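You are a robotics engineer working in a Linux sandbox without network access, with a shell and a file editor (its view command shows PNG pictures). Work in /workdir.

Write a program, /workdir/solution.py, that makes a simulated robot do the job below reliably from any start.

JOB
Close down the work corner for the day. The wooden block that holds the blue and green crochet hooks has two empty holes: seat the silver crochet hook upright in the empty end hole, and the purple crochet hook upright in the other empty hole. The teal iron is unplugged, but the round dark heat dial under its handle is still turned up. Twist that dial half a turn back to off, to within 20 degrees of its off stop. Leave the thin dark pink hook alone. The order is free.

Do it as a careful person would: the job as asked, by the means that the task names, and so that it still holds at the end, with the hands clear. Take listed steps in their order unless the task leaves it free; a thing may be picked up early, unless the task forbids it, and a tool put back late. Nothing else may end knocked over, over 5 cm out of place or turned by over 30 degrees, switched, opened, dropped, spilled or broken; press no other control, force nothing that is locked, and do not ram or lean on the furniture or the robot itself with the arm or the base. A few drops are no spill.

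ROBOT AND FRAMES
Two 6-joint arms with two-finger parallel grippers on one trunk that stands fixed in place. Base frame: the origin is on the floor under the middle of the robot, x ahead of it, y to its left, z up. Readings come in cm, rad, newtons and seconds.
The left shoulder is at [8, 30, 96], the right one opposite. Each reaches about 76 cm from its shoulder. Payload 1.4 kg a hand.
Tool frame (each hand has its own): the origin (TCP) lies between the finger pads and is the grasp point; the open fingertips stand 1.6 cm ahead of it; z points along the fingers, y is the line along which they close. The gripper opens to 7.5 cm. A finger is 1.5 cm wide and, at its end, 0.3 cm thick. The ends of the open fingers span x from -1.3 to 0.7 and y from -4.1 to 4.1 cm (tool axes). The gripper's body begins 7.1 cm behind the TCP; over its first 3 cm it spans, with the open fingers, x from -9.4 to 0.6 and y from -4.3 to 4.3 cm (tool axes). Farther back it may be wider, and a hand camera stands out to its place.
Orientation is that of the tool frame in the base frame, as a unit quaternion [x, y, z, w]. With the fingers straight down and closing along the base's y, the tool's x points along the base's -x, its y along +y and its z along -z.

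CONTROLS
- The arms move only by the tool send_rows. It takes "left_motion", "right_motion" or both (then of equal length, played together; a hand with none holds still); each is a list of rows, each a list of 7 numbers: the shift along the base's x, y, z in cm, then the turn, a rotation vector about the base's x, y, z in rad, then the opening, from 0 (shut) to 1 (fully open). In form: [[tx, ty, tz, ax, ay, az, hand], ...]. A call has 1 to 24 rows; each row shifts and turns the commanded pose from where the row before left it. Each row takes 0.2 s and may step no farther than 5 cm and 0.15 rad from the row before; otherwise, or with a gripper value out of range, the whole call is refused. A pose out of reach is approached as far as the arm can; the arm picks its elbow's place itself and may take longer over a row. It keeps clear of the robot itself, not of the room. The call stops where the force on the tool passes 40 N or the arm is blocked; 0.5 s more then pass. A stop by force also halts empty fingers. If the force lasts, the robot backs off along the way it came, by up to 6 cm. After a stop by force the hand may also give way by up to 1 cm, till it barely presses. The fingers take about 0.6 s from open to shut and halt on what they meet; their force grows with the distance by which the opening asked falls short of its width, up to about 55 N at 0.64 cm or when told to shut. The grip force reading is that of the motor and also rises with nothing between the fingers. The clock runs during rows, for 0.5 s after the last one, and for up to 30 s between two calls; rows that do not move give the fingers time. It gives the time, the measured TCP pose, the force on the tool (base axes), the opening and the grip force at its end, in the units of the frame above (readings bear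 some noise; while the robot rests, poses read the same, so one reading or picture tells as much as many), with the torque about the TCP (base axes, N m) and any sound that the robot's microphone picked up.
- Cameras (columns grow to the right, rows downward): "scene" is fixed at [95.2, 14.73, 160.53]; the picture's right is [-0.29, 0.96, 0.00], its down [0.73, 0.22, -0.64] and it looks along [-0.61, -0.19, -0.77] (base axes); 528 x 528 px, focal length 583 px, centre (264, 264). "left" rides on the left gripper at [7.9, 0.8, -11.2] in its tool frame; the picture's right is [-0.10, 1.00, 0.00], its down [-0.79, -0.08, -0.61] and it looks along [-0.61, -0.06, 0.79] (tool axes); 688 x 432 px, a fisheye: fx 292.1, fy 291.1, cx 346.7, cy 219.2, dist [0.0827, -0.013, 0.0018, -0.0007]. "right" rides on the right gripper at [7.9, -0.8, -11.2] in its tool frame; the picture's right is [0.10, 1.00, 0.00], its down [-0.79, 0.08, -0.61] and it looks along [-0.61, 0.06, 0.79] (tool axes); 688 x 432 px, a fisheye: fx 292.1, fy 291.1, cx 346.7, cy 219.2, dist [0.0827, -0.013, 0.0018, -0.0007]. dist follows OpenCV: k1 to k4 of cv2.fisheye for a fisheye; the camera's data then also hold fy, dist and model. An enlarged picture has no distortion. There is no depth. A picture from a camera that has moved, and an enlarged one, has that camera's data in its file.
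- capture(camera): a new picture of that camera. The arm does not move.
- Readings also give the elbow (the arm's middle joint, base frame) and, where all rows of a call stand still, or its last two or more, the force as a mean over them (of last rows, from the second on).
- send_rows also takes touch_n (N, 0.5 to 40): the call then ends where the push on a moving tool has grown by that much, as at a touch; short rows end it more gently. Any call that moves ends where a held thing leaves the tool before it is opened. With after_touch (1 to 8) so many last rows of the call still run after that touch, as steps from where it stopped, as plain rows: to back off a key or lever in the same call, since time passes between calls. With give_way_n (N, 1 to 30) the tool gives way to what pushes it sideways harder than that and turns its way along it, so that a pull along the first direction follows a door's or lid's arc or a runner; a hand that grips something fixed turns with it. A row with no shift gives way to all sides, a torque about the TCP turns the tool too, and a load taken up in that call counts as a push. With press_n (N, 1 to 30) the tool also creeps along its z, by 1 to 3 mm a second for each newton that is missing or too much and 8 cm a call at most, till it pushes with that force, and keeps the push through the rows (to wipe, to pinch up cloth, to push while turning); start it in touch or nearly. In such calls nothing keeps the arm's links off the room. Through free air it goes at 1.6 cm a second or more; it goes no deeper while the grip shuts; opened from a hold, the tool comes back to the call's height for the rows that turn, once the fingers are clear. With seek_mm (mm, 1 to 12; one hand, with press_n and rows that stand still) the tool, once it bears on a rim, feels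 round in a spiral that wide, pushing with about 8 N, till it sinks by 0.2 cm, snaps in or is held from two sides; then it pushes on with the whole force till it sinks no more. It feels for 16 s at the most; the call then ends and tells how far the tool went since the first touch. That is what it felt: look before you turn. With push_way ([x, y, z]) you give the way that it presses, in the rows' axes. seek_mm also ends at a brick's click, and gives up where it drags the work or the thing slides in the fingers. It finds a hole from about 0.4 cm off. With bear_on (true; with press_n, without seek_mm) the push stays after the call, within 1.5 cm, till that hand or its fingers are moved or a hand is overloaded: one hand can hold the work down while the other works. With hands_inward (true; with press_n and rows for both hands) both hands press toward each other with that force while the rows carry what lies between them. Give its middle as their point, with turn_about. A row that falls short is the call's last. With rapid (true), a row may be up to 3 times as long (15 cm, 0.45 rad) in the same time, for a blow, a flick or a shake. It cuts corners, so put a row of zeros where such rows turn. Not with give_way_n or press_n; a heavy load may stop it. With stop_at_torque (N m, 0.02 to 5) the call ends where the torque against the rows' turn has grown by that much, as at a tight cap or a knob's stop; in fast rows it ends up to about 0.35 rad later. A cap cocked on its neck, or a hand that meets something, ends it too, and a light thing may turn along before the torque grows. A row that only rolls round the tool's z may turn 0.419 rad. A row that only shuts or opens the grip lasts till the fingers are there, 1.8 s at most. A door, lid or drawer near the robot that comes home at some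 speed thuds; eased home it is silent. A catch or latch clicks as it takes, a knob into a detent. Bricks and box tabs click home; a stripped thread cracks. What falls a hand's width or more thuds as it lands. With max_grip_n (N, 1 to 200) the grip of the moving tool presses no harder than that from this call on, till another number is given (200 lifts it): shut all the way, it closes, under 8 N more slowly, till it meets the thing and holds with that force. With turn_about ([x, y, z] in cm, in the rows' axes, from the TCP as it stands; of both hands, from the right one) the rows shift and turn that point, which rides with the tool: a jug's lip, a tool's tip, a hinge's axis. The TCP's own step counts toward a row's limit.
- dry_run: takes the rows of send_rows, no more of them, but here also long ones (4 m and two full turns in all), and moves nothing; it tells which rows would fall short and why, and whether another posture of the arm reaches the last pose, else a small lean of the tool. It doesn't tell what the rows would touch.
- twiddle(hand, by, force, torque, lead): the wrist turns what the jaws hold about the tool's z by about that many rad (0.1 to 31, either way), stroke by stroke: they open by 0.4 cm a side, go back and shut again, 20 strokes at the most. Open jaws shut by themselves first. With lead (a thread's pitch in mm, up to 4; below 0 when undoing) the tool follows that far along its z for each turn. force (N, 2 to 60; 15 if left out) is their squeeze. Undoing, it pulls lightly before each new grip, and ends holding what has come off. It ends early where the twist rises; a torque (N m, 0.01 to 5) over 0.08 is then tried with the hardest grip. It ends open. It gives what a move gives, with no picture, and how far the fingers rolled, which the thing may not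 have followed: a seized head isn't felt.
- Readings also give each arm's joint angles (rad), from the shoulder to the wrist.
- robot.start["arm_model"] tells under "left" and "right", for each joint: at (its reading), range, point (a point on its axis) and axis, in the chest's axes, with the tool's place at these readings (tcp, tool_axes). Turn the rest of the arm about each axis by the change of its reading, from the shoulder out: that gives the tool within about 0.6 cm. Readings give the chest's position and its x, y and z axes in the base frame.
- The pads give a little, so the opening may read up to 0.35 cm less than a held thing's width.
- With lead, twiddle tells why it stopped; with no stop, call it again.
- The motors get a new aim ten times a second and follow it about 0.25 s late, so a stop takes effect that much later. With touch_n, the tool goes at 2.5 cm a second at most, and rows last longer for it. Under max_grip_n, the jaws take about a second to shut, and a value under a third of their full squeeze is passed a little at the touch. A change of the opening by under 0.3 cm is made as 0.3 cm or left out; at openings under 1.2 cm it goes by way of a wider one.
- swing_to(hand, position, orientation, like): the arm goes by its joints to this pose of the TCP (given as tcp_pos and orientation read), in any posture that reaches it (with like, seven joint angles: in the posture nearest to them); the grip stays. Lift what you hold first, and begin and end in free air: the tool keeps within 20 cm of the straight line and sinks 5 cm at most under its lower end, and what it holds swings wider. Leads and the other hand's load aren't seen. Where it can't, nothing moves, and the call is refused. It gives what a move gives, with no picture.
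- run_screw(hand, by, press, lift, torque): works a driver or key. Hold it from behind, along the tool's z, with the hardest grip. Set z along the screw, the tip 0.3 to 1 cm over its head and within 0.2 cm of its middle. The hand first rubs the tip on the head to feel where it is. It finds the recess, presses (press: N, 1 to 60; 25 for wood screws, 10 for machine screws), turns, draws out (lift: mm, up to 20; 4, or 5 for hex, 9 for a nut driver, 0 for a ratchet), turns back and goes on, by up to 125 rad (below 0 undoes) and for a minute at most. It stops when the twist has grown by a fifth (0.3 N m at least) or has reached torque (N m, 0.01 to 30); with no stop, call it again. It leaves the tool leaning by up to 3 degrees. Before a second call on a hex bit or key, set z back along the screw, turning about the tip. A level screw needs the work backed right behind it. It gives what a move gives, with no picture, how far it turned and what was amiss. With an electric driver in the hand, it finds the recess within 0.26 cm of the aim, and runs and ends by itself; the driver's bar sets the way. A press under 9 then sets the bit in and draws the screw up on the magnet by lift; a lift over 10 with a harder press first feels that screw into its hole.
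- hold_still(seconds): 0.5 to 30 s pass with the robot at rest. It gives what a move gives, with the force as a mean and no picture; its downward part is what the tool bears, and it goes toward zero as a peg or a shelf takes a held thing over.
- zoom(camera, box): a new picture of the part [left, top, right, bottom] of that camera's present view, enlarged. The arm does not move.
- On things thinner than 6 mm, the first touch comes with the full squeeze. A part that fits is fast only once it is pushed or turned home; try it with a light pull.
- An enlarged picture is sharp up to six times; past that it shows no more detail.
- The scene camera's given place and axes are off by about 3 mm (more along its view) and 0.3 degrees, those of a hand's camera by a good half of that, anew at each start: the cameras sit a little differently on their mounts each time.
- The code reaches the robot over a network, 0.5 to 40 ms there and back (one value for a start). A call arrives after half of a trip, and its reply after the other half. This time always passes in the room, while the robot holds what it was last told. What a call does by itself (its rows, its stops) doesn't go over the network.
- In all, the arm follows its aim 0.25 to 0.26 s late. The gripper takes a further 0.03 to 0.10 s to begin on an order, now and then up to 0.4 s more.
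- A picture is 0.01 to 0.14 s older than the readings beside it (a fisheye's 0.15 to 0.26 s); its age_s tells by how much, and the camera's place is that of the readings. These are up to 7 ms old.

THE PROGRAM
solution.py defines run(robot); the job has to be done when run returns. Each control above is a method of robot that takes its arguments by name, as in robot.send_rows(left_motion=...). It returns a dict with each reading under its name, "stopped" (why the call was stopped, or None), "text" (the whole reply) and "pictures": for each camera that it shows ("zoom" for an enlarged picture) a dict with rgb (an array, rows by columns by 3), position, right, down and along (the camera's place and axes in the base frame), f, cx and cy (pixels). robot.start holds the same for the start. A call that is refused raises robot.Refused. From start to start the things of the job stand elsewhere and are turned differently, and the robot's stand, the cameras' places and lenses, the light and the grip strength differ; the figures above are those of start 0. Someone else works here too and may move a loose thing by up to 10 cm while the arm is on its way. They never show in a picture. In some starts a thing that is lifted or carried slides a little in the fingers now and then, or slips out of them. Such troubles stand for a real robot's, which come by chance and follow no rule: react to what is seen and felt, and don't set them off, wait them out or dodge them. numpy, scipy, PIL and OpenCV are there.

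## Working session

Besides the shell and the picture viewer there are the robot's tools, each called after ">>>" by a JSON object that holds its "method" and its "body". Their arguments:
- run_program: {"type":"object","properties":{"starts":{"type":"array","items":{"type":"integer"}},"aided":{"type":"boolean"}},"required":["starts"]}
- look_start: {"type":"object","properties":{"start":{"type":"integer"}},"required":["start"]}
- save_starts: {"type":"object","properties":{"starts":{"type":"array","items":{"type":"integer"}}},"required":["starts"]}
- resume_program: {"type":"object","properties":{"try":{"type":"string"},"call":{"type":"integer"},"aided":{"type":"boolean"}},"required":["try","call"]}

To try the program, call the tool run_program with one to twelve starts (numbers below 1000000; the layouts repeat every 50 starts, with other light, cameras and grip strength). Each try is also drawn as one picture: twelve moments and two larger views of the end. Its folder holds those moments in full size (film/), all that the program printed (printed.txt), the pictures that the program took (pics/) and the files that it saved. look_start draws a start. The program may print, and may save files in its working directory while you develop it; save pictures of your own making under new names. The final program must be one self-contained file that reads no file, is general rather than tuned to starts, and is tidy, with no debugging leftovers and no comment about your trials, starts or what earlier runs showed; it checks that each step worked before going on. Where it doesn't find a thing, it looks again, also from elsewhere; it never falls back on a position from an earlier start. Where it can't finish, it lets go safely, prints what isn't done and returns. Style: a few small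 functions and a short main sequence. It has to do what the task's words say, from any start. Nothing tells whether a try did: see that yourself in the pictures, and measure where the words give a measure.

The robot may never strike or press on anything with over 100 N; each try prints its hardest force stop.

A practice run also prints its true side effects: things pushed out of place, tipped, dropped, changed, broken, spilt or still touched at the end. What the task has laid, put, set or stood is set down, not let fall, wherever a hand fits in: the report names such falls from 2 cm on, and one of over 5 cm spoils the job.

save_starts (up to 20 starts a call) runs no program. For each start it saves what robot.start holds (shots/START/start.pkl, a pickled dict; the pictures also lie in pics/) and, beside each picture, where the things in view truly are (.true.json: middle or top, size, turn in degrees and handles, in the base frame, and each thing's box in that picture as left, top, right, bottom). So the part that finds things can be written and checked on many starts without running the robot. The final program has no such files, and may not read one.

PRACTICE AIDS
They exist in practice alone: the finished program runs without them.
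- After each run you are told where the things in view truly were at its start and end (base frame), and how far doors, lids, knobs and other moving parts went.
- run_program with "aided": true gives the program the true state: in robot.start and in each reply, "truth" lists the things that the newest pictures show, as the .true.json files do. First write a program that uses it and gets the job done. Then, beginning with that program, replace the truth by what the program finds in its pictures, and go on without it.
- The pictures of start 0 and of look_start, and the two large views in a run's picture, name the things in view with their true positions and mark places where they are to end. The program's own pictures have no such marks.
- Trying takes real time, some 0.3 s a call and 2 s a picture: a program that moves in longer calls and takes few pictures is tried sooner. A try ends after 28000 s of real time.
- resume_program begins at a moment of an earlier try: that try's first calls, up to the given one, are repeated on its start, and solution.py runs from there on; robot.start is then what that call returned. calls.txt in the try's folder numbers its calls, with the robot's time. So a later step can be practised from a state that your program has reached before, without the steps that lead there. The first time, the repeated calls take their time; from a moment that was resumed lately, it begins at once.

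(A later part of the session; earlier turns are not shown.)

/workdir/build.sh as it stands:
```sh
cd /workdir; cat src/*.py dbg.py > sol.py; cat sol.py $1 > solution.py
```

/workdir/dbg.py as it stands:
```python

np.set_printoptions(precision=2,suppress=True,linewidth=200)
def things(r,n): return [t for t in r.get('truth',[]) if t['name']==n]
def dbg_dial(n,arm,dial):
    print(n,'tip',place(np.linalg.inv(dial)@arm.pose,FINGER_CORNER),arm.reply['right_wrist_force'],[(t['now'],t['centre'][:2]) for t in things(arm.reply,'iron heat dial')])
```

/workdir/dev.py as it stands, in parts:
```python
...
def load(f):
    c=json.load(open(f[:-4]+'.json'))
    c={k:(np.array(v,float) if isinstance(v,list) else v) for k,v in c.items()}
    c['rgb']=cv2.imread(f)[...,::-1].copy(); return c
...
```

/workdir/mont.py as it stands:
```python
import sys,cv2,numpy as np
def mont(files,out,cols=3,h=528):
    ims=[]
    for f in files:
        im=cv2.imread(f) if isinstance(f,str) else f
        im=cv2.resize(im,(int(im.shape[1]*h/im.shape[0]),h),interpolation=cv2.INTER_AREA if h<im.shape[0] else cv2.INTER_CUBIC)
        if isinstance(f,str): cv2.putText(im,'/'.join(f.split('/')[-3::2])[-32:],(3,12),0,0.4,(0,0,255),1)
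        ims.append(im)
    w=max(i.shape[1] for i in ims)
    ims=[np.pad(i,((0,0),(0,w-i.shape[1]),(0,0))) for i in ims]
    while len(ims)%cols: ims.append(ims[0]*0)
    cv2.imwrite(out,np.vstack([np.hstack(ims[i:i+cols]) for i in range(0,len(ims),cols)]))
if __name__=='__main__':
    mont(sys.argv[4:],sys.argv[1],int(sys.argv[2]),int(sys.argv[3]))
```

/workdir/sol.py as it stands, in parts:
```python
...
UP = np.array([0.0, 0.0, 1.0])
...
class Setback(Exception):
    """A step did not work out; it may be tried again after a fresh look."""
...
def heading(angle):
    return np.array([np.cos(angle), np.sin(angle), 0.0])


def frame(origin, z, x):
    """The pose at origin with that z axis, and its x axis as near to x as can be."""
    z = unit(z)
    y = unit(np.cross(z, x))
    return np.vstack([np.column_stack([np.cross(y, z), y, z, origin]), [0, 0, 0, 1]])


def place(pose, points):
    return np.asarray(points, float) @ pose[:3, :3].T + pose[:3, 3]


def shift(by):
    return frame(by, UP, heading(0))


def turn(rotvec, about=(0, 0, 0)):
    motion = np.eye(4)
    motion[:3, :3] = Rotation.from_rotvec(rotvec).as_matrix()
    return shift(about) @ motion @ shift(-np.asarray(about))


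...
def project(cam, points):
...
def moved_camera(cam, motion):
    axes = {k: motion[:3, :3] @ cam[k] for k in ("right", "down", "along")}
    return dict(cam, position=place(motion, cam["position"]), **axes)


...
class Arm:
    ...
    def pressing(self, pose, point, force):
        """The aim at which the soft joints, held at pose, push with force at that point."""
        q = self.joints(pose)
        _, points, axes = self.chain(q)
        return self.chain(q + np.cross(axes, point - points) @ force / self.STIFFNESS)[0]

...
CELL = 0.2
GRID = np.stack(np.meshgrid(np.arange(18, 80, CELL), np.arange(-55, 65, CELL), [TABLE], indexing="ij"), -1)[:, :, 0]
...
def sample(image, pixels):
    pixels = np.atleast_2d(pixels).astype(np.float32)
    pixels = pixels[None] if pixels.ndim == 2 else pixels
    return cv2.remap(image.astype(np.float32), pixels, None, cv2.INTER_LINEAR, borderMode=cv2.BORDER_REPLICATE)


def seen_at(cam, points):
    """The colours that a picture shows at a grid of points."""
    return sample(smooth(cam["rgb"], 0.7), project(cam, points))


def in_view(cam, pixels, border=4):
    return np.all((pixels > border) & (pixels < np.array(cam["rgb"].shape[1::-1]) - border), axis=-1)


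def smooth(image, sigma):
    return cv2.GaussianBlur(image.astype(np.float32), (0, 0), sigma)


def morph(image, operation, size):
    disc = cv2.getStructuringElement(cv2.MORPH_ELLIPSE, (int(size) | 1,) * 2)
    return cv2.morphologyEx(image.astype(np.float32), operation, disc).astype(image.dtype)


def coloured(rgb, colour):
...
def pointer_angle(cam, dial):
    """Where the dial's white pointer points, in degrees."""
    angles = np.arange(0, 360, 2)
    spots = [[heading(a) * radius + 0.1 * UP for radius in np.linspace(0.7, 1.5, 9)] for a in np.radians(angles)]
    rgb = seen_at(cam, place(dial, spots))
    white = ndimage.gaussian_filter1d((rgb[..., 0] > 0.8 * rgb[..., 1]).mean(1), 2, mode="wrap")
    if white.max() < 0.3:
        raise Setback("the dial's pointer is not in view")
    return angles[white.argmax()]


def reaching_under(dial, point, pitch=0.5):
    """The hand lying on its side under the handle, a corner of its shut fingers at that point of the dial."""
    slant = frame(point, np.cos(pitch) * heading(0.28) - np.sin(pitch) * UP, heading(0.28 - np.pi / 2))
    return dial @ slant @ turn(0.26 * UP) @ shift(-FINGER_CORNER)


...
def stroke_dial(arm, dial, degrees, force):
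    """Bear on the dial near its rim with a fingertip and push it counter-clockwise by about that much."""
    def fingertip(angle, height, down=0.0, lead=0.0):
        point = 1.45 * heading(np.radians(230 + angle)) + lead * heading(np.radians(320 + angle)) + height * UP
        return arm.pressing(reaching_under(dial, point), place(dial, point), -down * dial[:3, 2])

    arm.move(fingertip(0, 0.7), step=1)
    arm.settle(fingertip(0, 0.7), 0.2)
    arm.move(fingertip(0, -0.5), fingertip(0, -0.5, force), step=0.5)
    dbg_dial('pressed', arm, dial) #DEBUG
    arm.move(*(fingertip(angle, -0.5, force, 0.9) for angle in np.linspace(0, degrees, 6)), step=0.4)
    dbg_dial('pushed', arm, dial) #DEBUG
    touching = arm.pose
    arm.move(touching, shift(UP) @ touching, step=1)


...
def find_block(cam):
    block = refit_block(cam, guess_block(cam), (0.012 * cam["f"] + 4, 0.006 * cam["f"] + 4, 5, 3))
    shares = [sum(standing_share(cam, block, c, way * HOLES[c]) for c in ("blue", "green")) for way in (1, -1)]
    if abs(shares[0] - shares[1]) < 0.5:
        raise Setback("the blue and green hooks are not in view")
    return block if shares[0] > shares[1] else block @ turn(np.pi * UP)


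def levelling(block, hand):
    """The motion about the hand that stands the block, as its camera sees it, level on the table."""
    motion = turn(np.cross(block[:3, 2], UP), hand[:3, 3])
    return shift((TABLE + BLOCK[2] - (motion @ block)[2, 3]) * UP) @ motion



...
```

```bash
cd /workdir && python3 - <<'E'
p='src/4_dial.py'; s=open(p).read()
s=s.replace('radius + 0.1 * UP','radius + 0.2 * UP')
s=s.replace('''        point = 1.45 * heading(np.radians(230 + angle)) + lead * heading(np.radians(320 + angle)) + height * UP
        return arm.pressing(reaching_under(dial, point), place(dial, point), -down * dial[:3, 2])
''','''        outward = heading(np.radians(230 + angle))
        point = 1.45 * outward + [lead, 0, height]
        return arm.pressing(reaching_under(dial, point), place(dial, point), -down * dial[:3, :3] @ (UP + outward / 12))
''')
s=s.replace('force, 0.9) for angle','force, 0.8) for angle')
open(p,'w').write(s)
E
cat > src/6_hooks.py <<'E'
# ---------------------------------------------------------------- finding a hook
# Its frame lies at its butt, with x toward its head.

HOOK_LENGTH = 14.9
HOOK_RADIUS = {"purple": 0.4, "silver": 0.45}


def hook_signs(plan, colour, cell):
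    """How much each cell of a plan view looks like a part of that hook."""
    if colour == "purple":
        return coloured(plan, "purple").astype(np.float32)
    shade = np.log(plan + 8)
    dip = morph(shade, cv2.MORPH_CLOSE, 1.6 / cell) - shade
    return np.clip(dip.mean(-1) / 0.25, 0, 1) * (np.ptp(dip, axis=-1) < 0.06 + 0.3 * dip.mean(-1)) * coloured(plan, "grey")


def rod_places(signs, cell, angles):
    """For each cell, how well a free-lying rod of a hook's size with its middle there fits, and at which angle."""
    u, v = np.meshgrid(*[np.arange(-int(10 / cell), int(10 / cell) + 1) * cell] * 2, indexing="ij")
    scores = []
    for angle in angles:
        along, across = np.abs(u * np.cos(angle) + v * np.sin(angle)), np.abs(v * np.cos(angle) - u * np.sin(angle))
        rod = (along < HOOK_LENGTH / 2) & (across < 0.5)
        beside, beyond = (along < HOOK_LENGTH / 2) & (np.abs(across - 1.1) < 0.35), (np.abs(along - 8.7) < 1) & (across < 0.5)
        scores.append(cv2.filter2D(signs, -1, rod / rod.sum() - beside / beside.sum() - 0.5 * beyond / beyond.sum()))
    return np.max(scores, 0), angles[np.argmax(scores, 0)]


def guess_hooks(cam, colour):
    """Rough poses of what may be that hook, lying on the table, the likeliest first."""
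    spots = GRID + HOOK_RADIUS[colour] * UP
    signs = hook_signs(seen_at(cam, spots), colour, CELL) * in_view(cam, project(cam, spots))
    scores, angles = rod_places(signs, CELL, np.radians(np.arange(0, 180, 5)))
    peaks = np.argwhere((scores == ndimage.maximum_filter(scores, int(9 / CELL))) & (scores > 0.15))
    print(colour, sorted([round(float(scores[tuple(p)]), 2) for p in peaks])[::-1][:4], end=' ') #DEBUG
    return [frame(spots[p], UP, heading(angles[p])) @ shift([-HOOK_LENGTH / 2, 0, 0])
            for p in sorted(map(tuple, peaks), key=lambda p: -scores[p])[:3]]


E
sh build.sh; cat > t.py <<'E'
import pickle,numpy as np,cv2,time
from sol import *
from mont import mont
ims=[]
for s in (0,6,8,11,14,16,24,27):
    D=pickle.load(open(f'runs/011_start{s}/data.pkl','rb'))
    blk=find_block(D['block']); M=levelling(blk,D['survey_pose']); cam=moved_camera(D['survey'],M)
    for t in D['truth']:
        if t['name']=='crochet hook' and t['size'][1]>1:
            c='silver' if t['size'][1]>1.15 else 'purple'; t0=time.time()
            g=guess_hooks(cam,c); print(s,[ (place(h,[7.45,0,0])-t['centre'])[:2] for h in g],round(time.time()-t0,2))
    plan=seen_at(cam,GRID+.4*UP)
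    if s in (0,11,16,27): ims+=[plan[...,::-1].astype(np.uint8),np.dstack([hook_signs(plan,'silver',CELL)*255]*3).astype(np.uint8)]
mont(ims,'my/a.png',2,310)
E
python3 t.py
```

```text
silver [0.78, 0.77, 0.62, 0.55] 0 [array([ 0.5, -0.3]), array([35.1,  7.3]), array([ 20.9, -12.7])] 0.5
purple [0.27, 0.27, 0.27, 0.27] 0 [array([-0.1,  2.2]), array([-0.1,  2.4]), array([-0.1,  2.6])] 0.39
silver [0.66, 0.65, 0.61, 0.56] 6 [array([0.7, 1. ]), array([ 22.5, -25.6]), array([34.9,  8.4])] 0.44
purple [0.32, 0.32, 0.32, 0.32] 6 [array([-3.2,  1.6]), array([-3.2,  1.8]), array([-3. ,  1.6])] 0.4
silver [0.68, 0.63, 0.61, 0.6] 8 [array([ 0.3, -0.6]), array([27.7,  1.6]), array([ 18.5, -33.4])] 0.42
purple [0.58, 0.58, 0.58, 0.58] 8 [array([-1.1, -0.6]), array([-1.1, -0.4]), array([-1.1, -0.2])] 0.38
silver [0.62, 0.6, 0.57, 0.55] 11 [array([29.3,  8.3]), array([ 21.3, -20.5]), array([ 29.9, -17.1])] 0.43
purple [0.39, 0.39, 0.39, 0.39] 11 [array([-2.3, -1.1]), array([-2.1, -0.9]), array([-1.9, -0.7])] 0.39
silver [0.65, 0.64, 0.61, 0.59] 14 [array([ 18.1, -19.7]), array([ 17.9, -27.9]), array([30.1,  2.5])] 0.42
purple [0.58, 0.58, 0.58, 0.58] 14 [array([ 0.6, -0.3]), array([ 0.8, -0.7]), array([ 0.8, -0.5])] 0.41
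silver [0.64, 0.62, 0.56, 0.54] 16 [array([38. , 12.7]), array([ 33.4, -16.3]), array([ 28. , -24.1])] 0.46
purple [0.23, 0.23, 0.23, 0.23] 16 [array([-3.7, -1.5]), array([-3.3, -1.3]), array([-2.9, -1.1])] 0.37
silver [0.68, 0.6, 0.58, 0.57] 24 [array([28. ,  6.2]), array([ 17.6, -18.6]), array([-0.2,  0.6])] 0.38
purple [0.36, 0.36, 0.36, 0.36] 24 [array([-0.2,  0.9]), array([-0.2,  1.1]), array([-0. ,  0.5])] 0.37
silver [0.69, 0.61, 0.57, 0.52] 27 [array([-0.1, -0.2]), array([ 17.3, -12.8]), array([-9.1, 46.4])] 0.39
purple [0.5, 0.5, 0.5, 0.5] 27 [array([-1.4, -0.2]), array([-1.2, -0.2]), array([-1.2,  0. ])] 0.38
```

View /workdir/my/a.png

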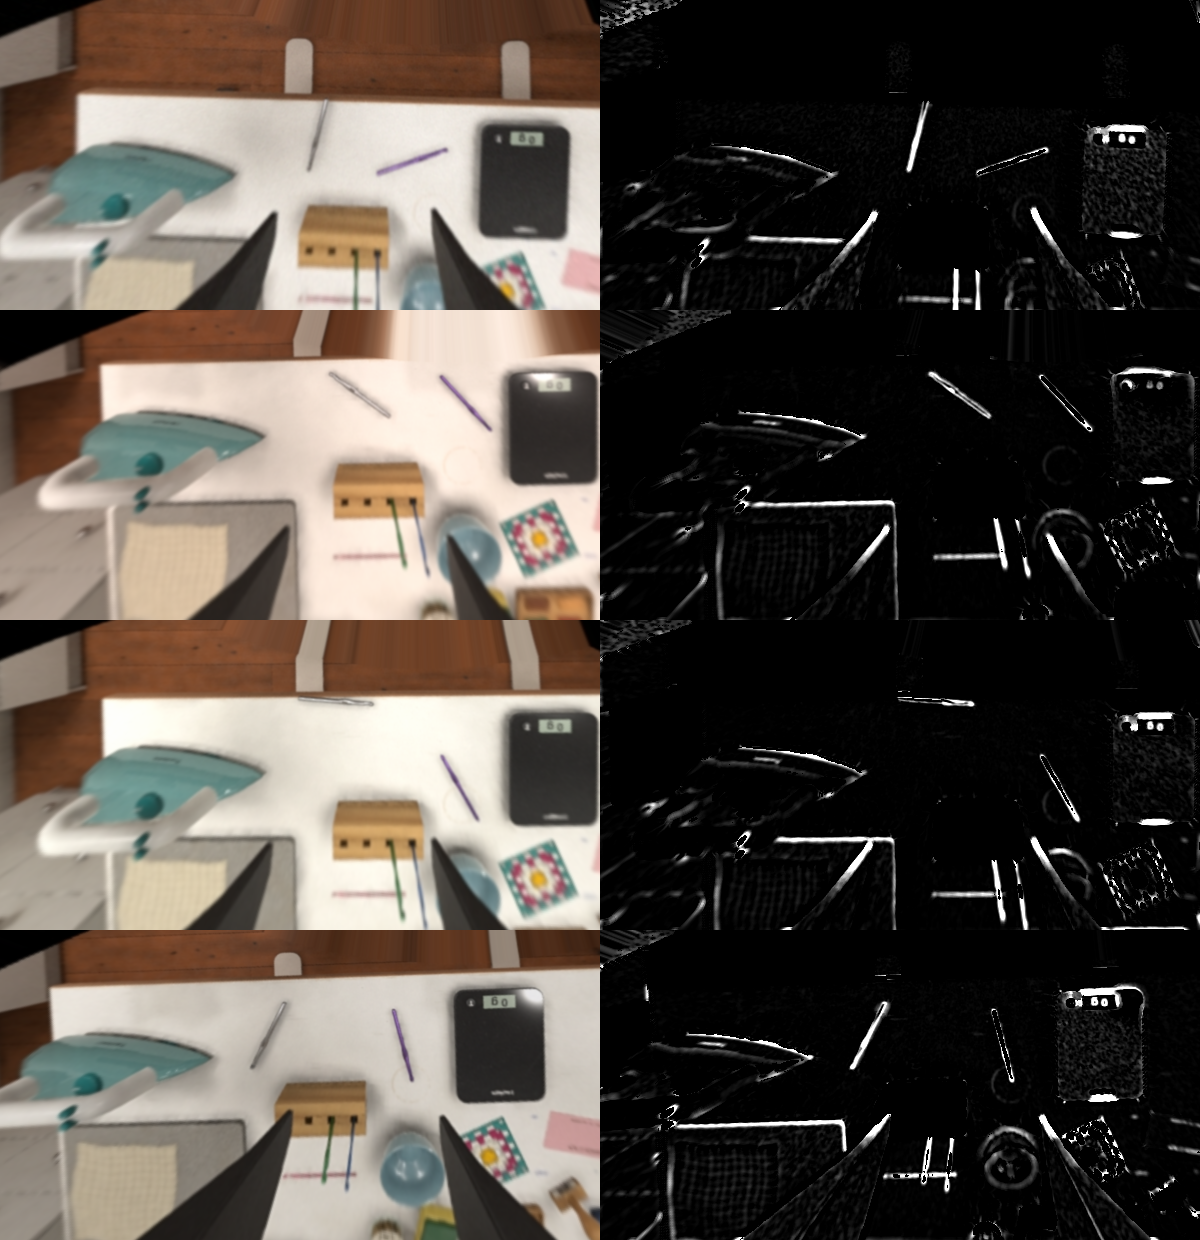

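```bash
cd /workdir && python3 - <<'E'
p='src/6_hooks.py'; s=open(p).read()
a=s.index('def hook_signs'); b=s.index('def rod_places')
s=s[:a]+'''def hook_signs(plan, colour, cell):
    """How much each cell of a plan view looks like a part of that hook: thin, and darker than the bright table."""
    shade = np.log(plan + 8)
    ground = morph(shade, cv2.MORPH_CLOSE, 1.8 / cell)
    dip, bright = ground - shade, ground.min(-1)
    on_table = bright > np.percentile(bright, 95) - 0.5
    if colour == "purple":
        return np.clip(np.minimum(dip[..., 1] - dip[..., 0], dip[..., 0] - dip[..., 2]) / 0.08, 0, 1) * on_table
    return np.clip(dip.mean(-1) / 0.2, 0, 1) * (morph(np.ptp(dip, axis=-1), cv2.MORPH_DILATE, 1 / cell) < 0.16) * on_table


'''+s[b:]
s=s.replace("    return np.max(scores, 0), angles","    return smooth(np.max(scores, 0), 1), angles")
open(p,'w').write(s)
E
sh build.sh; cat > t.py <<'E'
import pickle,numpy as np,cv2,time
from sol import *
from mont import mont
ims=[]
for s in (0,6,8,11,14,16,24,27):
    D=pickle.load(open(f'runs/011_start{s}/data.pkl','rb'))
    blk=find_block(D['block']); M=levelling(blk,D['survey_pose']); cam=moved_camera(D['survey'],M)
    for t in D['truth']:
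        if t['name']=='crochet hook' and t['size'][1]>1:
            c='silver' if t['size'][1]>1.15 else 'purple'; t0=time.time()
            g=guess_hooks(cam,c); print(s,[ (place(h,[7.45,0,0])-t['centre'])[:2] for h in g])
            for k in('_far','_near'):
                z=D.get(c+k)
                if z is None: ims.append(np.zeros((100,450,3),np.uint8)); continue
                if k=='_far': z=moved_camera(z,M)
                G=np.stack(np.meshgrid(np.arange(-12,12,.1),np.arange(-12,12,.1),[0],indexing='ij'),-1)[:,:,0]+t['centre']
                sc,an=rod_places(hook_signs(seen_at(z,G),c,.1)*in_view(z,project(z,G)),.1,np.radians(np.arange(0,180,2)))
                p=np.unravel_index(sc.argmax(),sc.shape); a=an[p]
                if np.cos(a-np.radians(t['yaw']))<0: a+=np.pi
                S=np.stack(np.meshgrid(np.arange(-9,9,.04),np.arange(-2,2,.04),[0]),-1)[:,:,0]
                im=seen_at(z,place(frame(G[p],UP,heading(a)),S))[...,::-1].astype(np.uint8).copy()
                cv2.putText(im,f'{s} {sc.max():.2f}',(2,12),0,.4,(0,0,255)); ims.append(im)
mont(ims,'my/a.png',4,100)
E
python3 t.py
```

```text
silver [0.73, 0.66, 0.54, 0.29] 0 [array([ 0.5, -0.3]), array([35.1, 11.9]), array([ 21.1, -21.7])]
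purple [0.75] 0 [array([ 0.7, -0.2])]
silver [0.72, 0.61, 0.42, 0.38] 6 [array([ 22.5, -21.6]), array([0.7, 1. ]), array([33.1,  4.4])]
purple [0.76] 6 [array([0.2, 1.4])]
silver [0.64, 0.57, 0.39, 0.3] 8 [array([ 0.3, -0.6]), array([27.7,  1.4]), array([ 34.9, -49.8])]
purple [0.8] 8 [array([-1.1, -0.2])]
silver [0.61, 0.56, 0.41, 0.41] 11 [array([32.1,  2.1]), array([-0.3,  0.1]), array([-5.1, 33.7])]
purple [0.72] 11 [array([-0.9,  0.3])]
silver [0.56, 0.39, 0.36, 0.35] 14 [array([ 0.1, -0.5]), array([ 33.5, -48.1]), array([30.1,  2.5])]
purple [0.82] 14 [array([ 0.8, -0.5])]
silver [0.57, 0.4, 0.4, 0.38] 16 [array([39. ,  6.7]), array([ 28. , -24.7]), array([44.2, 17.9])]
purple [0.73] 16 [array([0.1, 0.5])]
silver [0.58, 0.56, 0.52, 0.47] 24 [array([ 17.6, -21.6]), array([-0.2,  0.6]), array([29. ,  2.6])]
purple [0.8] 24 [array([-0. ,  0.7])]
silver [0.67, 0.54, 0.34, 0.27] 27 [array([-0.1, -0.2]), array([ 17.9, -32.6]), array([27.7, 10. ])]
purple [0.77] 27 [array([-1.2, -0.2])]
```

View /workdir/my/a.png

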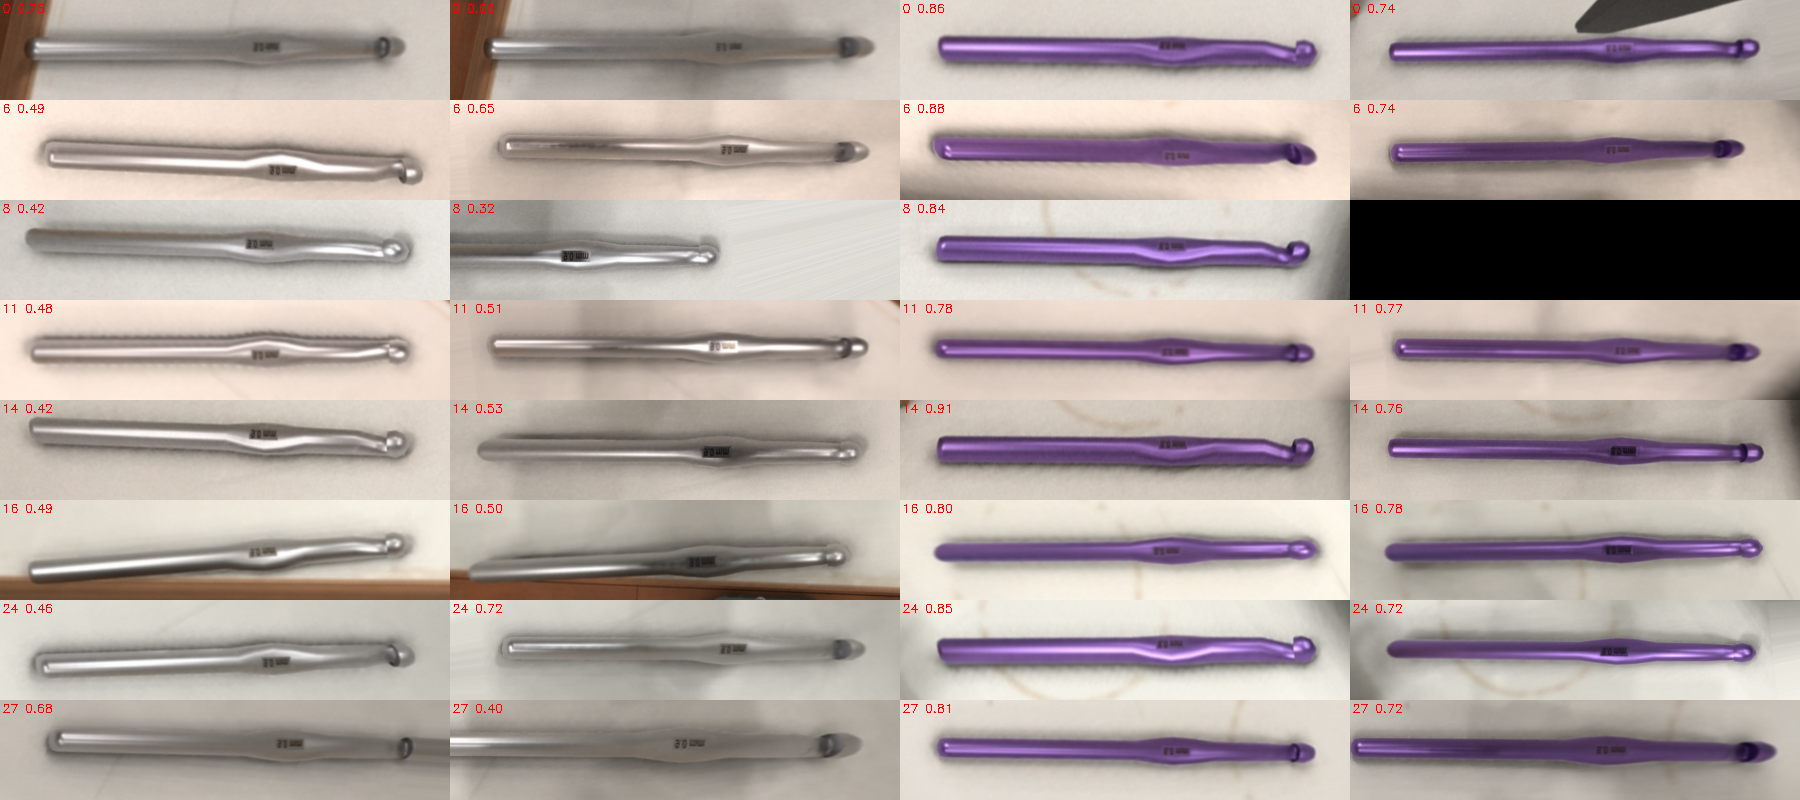

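```bash
cd /workdir && cat >> src/6_hooks.py <<'E'
def hook_patterns(along):
    """Places of the butt and head on a line; for each, where lengthwise streaks and crosswise marks belong."""
    ends = np.array([[middle - half, middle + half] for middle in np.arange(-3.6, 3.7, 0.15)
                     for half in HOOK_LENGTH / 2 * np.outer([1, -1], np.arange(0.9, 1.15, 0.02)).ravel()])
    s = (along - ends[:, :1]) / (ends[:, 1:] - ends[:, :1]) * HOOK_LENGTH

    def part(*stretches):
        inside = sum(np.clip(np.minimum(s - a, b - s) / 0.2, 0, 1) for a, b in stretches)
        return inside / np.maximum(inside.sum(1, keepdims=True), 1)

    streaks = part((0, HOOK_LENGTH)) + part((0, 1.2), (13.7, HOOK_LENGTH)) - 2 * part((-1.5, 0), (HOOK_LENGTH, 16.4))
    marks = part((8.6, 10.6)) + part((13.5, 15)) + part((-0.2, 0.4)) / 2 - 2.5 * part((0.7, 7.6))
    return ends, np.hstack([streaks, marks]) / 4.5


def refit_hook(cam, hook, colour):
    """The pose of a lying hook in a close-up, from a rough one whose ends may be swapped."""
    along, across = np.arange(-12, 12, 0.05), np.arange(-4.5, 4.5, 0.05)
    strip = np.stack(np.meshgrid(along, across, [0]), -1)[:, :, 0]
    (ends, patterns), found = hook_patterns(along[::2]), []
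    for angle in np.radians(np.arange(-16, 17, 2)):
        line = hook @ shift([HOOK_LENGTH / 2, 0, 0]) @ turn(angle * UP)
        pixels = project(cam, place(line, strip))
        rgb = sample(cam["rgb"], pixels)
        own = coloured(smooth(rgb, 2), "grey" if colour == "silver" else colour) & in_view(cam, pixels)
        shade = np.log(rgb.mean(-1) + 20)
        streaks = np.abs(ndimage.gaussian_filter(shade, (1.2, 3), order=(2, 0))) / 0.012
        marks = np.abs(ndimage.gaussian_filter(shade, (1.2, 1.5), order=(0, 1))) / 0.03
        signs = [ndimage.uniform_filter1d(np.minimum(sign, 1) * own, 17, axis=0)[::2, ::2] for sign in (streaks, marks)]
        scores = np.hstack(signs) @ patterns.T
        row, column = np.unravel_index(scores.argmax(), scores.shape)
        found.append((scores.max(), place(line, [[end, across[2 * row], 0] for end in ends[column]])))
    score, (butt, head) = max(found, key=lambda entry: entry[0])
    print(f'fit {score:.2f}', end=' ') #DEBUG
    if score < 0.2:
        raise Setback(f"the {colour} hook is not where it was expected")
    nearer = HOOK_LENGTH / np.linalg.norm(head - butt)
    return frame(cam["position"] + nearer * (butt - cam["position"]), UP, head - butt)


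E
sh build.sh; cat > t.py <<'E'
import pickle,numpy as np,cv2,time
from sol import *
from mont import mont
ims=[]; rng=np.random.default_rng(0)
S=np.stack(np.meshgrid(np.arange(-1.5,16.5,.04),np.arange(-2,2,.04),[0]),-1)[:,:,0]
for s in (0,6,8,11,14,16,24,27):
    D=pickle.load(open(f'runs/011_start{s}/data.pkl','rb'))
    blk=find_block(D['block']); M=levelling(blk,D['survey_pose'])
    for t in D['truth']:
        if t['name']=='crochet hook' and t['size'][1]>1:
            c='silver' if t['size'][1]>1.15 else 'purple'; 
            for k in('_far','_near'):
                z=D.get(c+k);t0=time.time()
                if z is None: ims.append(np.zeros((100,450,3),np.uint8)); continue
                if k=='_far': z=moved_camera(z,M)
                g=frame(t['centre'],UP,heading(np.radians(t['yaw'])+np.pi*rng.integers(2)))@shift([-7.45,0,0])
                try: h=refit_hook(z,g,c)
                except Setback: h=g; print('FAIL',end='')
                print(place(h,[7.45,0,0])-t['centre'],round((np.degrees(np.arctan2(h[1,0],h[0,0]))-t['yaw']+180)%360-180),end=' | ')
                im=seen_at(z,place(h,S))[...,::-1].astype(np.uint8).copy()
                cv2.rectangle(im,(37,32),(410,68),(0,0,255)); ims.append(im)
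    print(s,round(time.time()-t0,2))
mont(ims,'my/a.png',4,100)
E
python3 t.py
```

```text
fit 0.60 [ 0.41 -0.21  0.  ] -2 | fit 0.55 [ 0.62 -0.16  0.28] -2 | fit 0.55 [ 0.9  -0.17  0.  ] -2 | fit 0.44 [ 3.92  2.76 -0.39] -2 | 0 0.37
fit 0.65 [-0.34  1.42  1.63] 0 | fit 0.57 [-0.41  0.35  0.  ] 2 | fit 0.47 [ 1.32  1.96 -0.86] 0 | fit 0.45 [ 0.74 -0.38 -1.25] 2 | 6 0.38
fit 0.53 [-0.72 -0.26  1.63] 2 | fit 0.60 [-0.38 -0.94  1.  ] 4 | fit 0.59 [-0.24  0.09 -0.86] 4 | 8 0.0
fit 0.68 [-0.82  0.39  1.65] 0 | fit 0.66 [-0.39 -0.25  0.35] 2 | fit 0.52 [-0.27  0.87 -0.88] 2 | fit 0.48 [ 0.56  0.16 -0.59] 2 | 11 0.37
fit 0.67 [-0.72 -0.02  1.64] -2 | fit 0.59 [ 0.2  -0.38  0.69] -2 | fit 0.59 [ 0.89 -0.45  0.  ] -2 | fit 0.53 [-0.09  0.56 -0.39] -2 | 14 0.37
fit 0.59 [-0.12  0.57  1.65] 2 | fit 0.50 [0.13 0.15 0.35] 0 | fit 0.40 [0.33 0.64 0.  ] 0 | fit 0.48 [0.21 0.23 0.  ] 0 | 16 0.36
fit 0.63 [-1.08  1.34  1.64] 0 | fit 0.57 [-0.68  0.4  -0.29] 0 | fit 0.60 [0.13 0.84 0.  ] 0 | fit 0.42 [-0.29 -0.53 -0.67] 0 | 24 0.29
fit 0.53 [-0.18 -0.01  0.  ] 0 | fit 0.50 [-0.95 -1.34  1.77] 2 | fit 0.51 [-0.78 -0.    0.  ] 2 | fit 0.49 [-0.25 -0.42  1.28] 2 | 27 0.37
```

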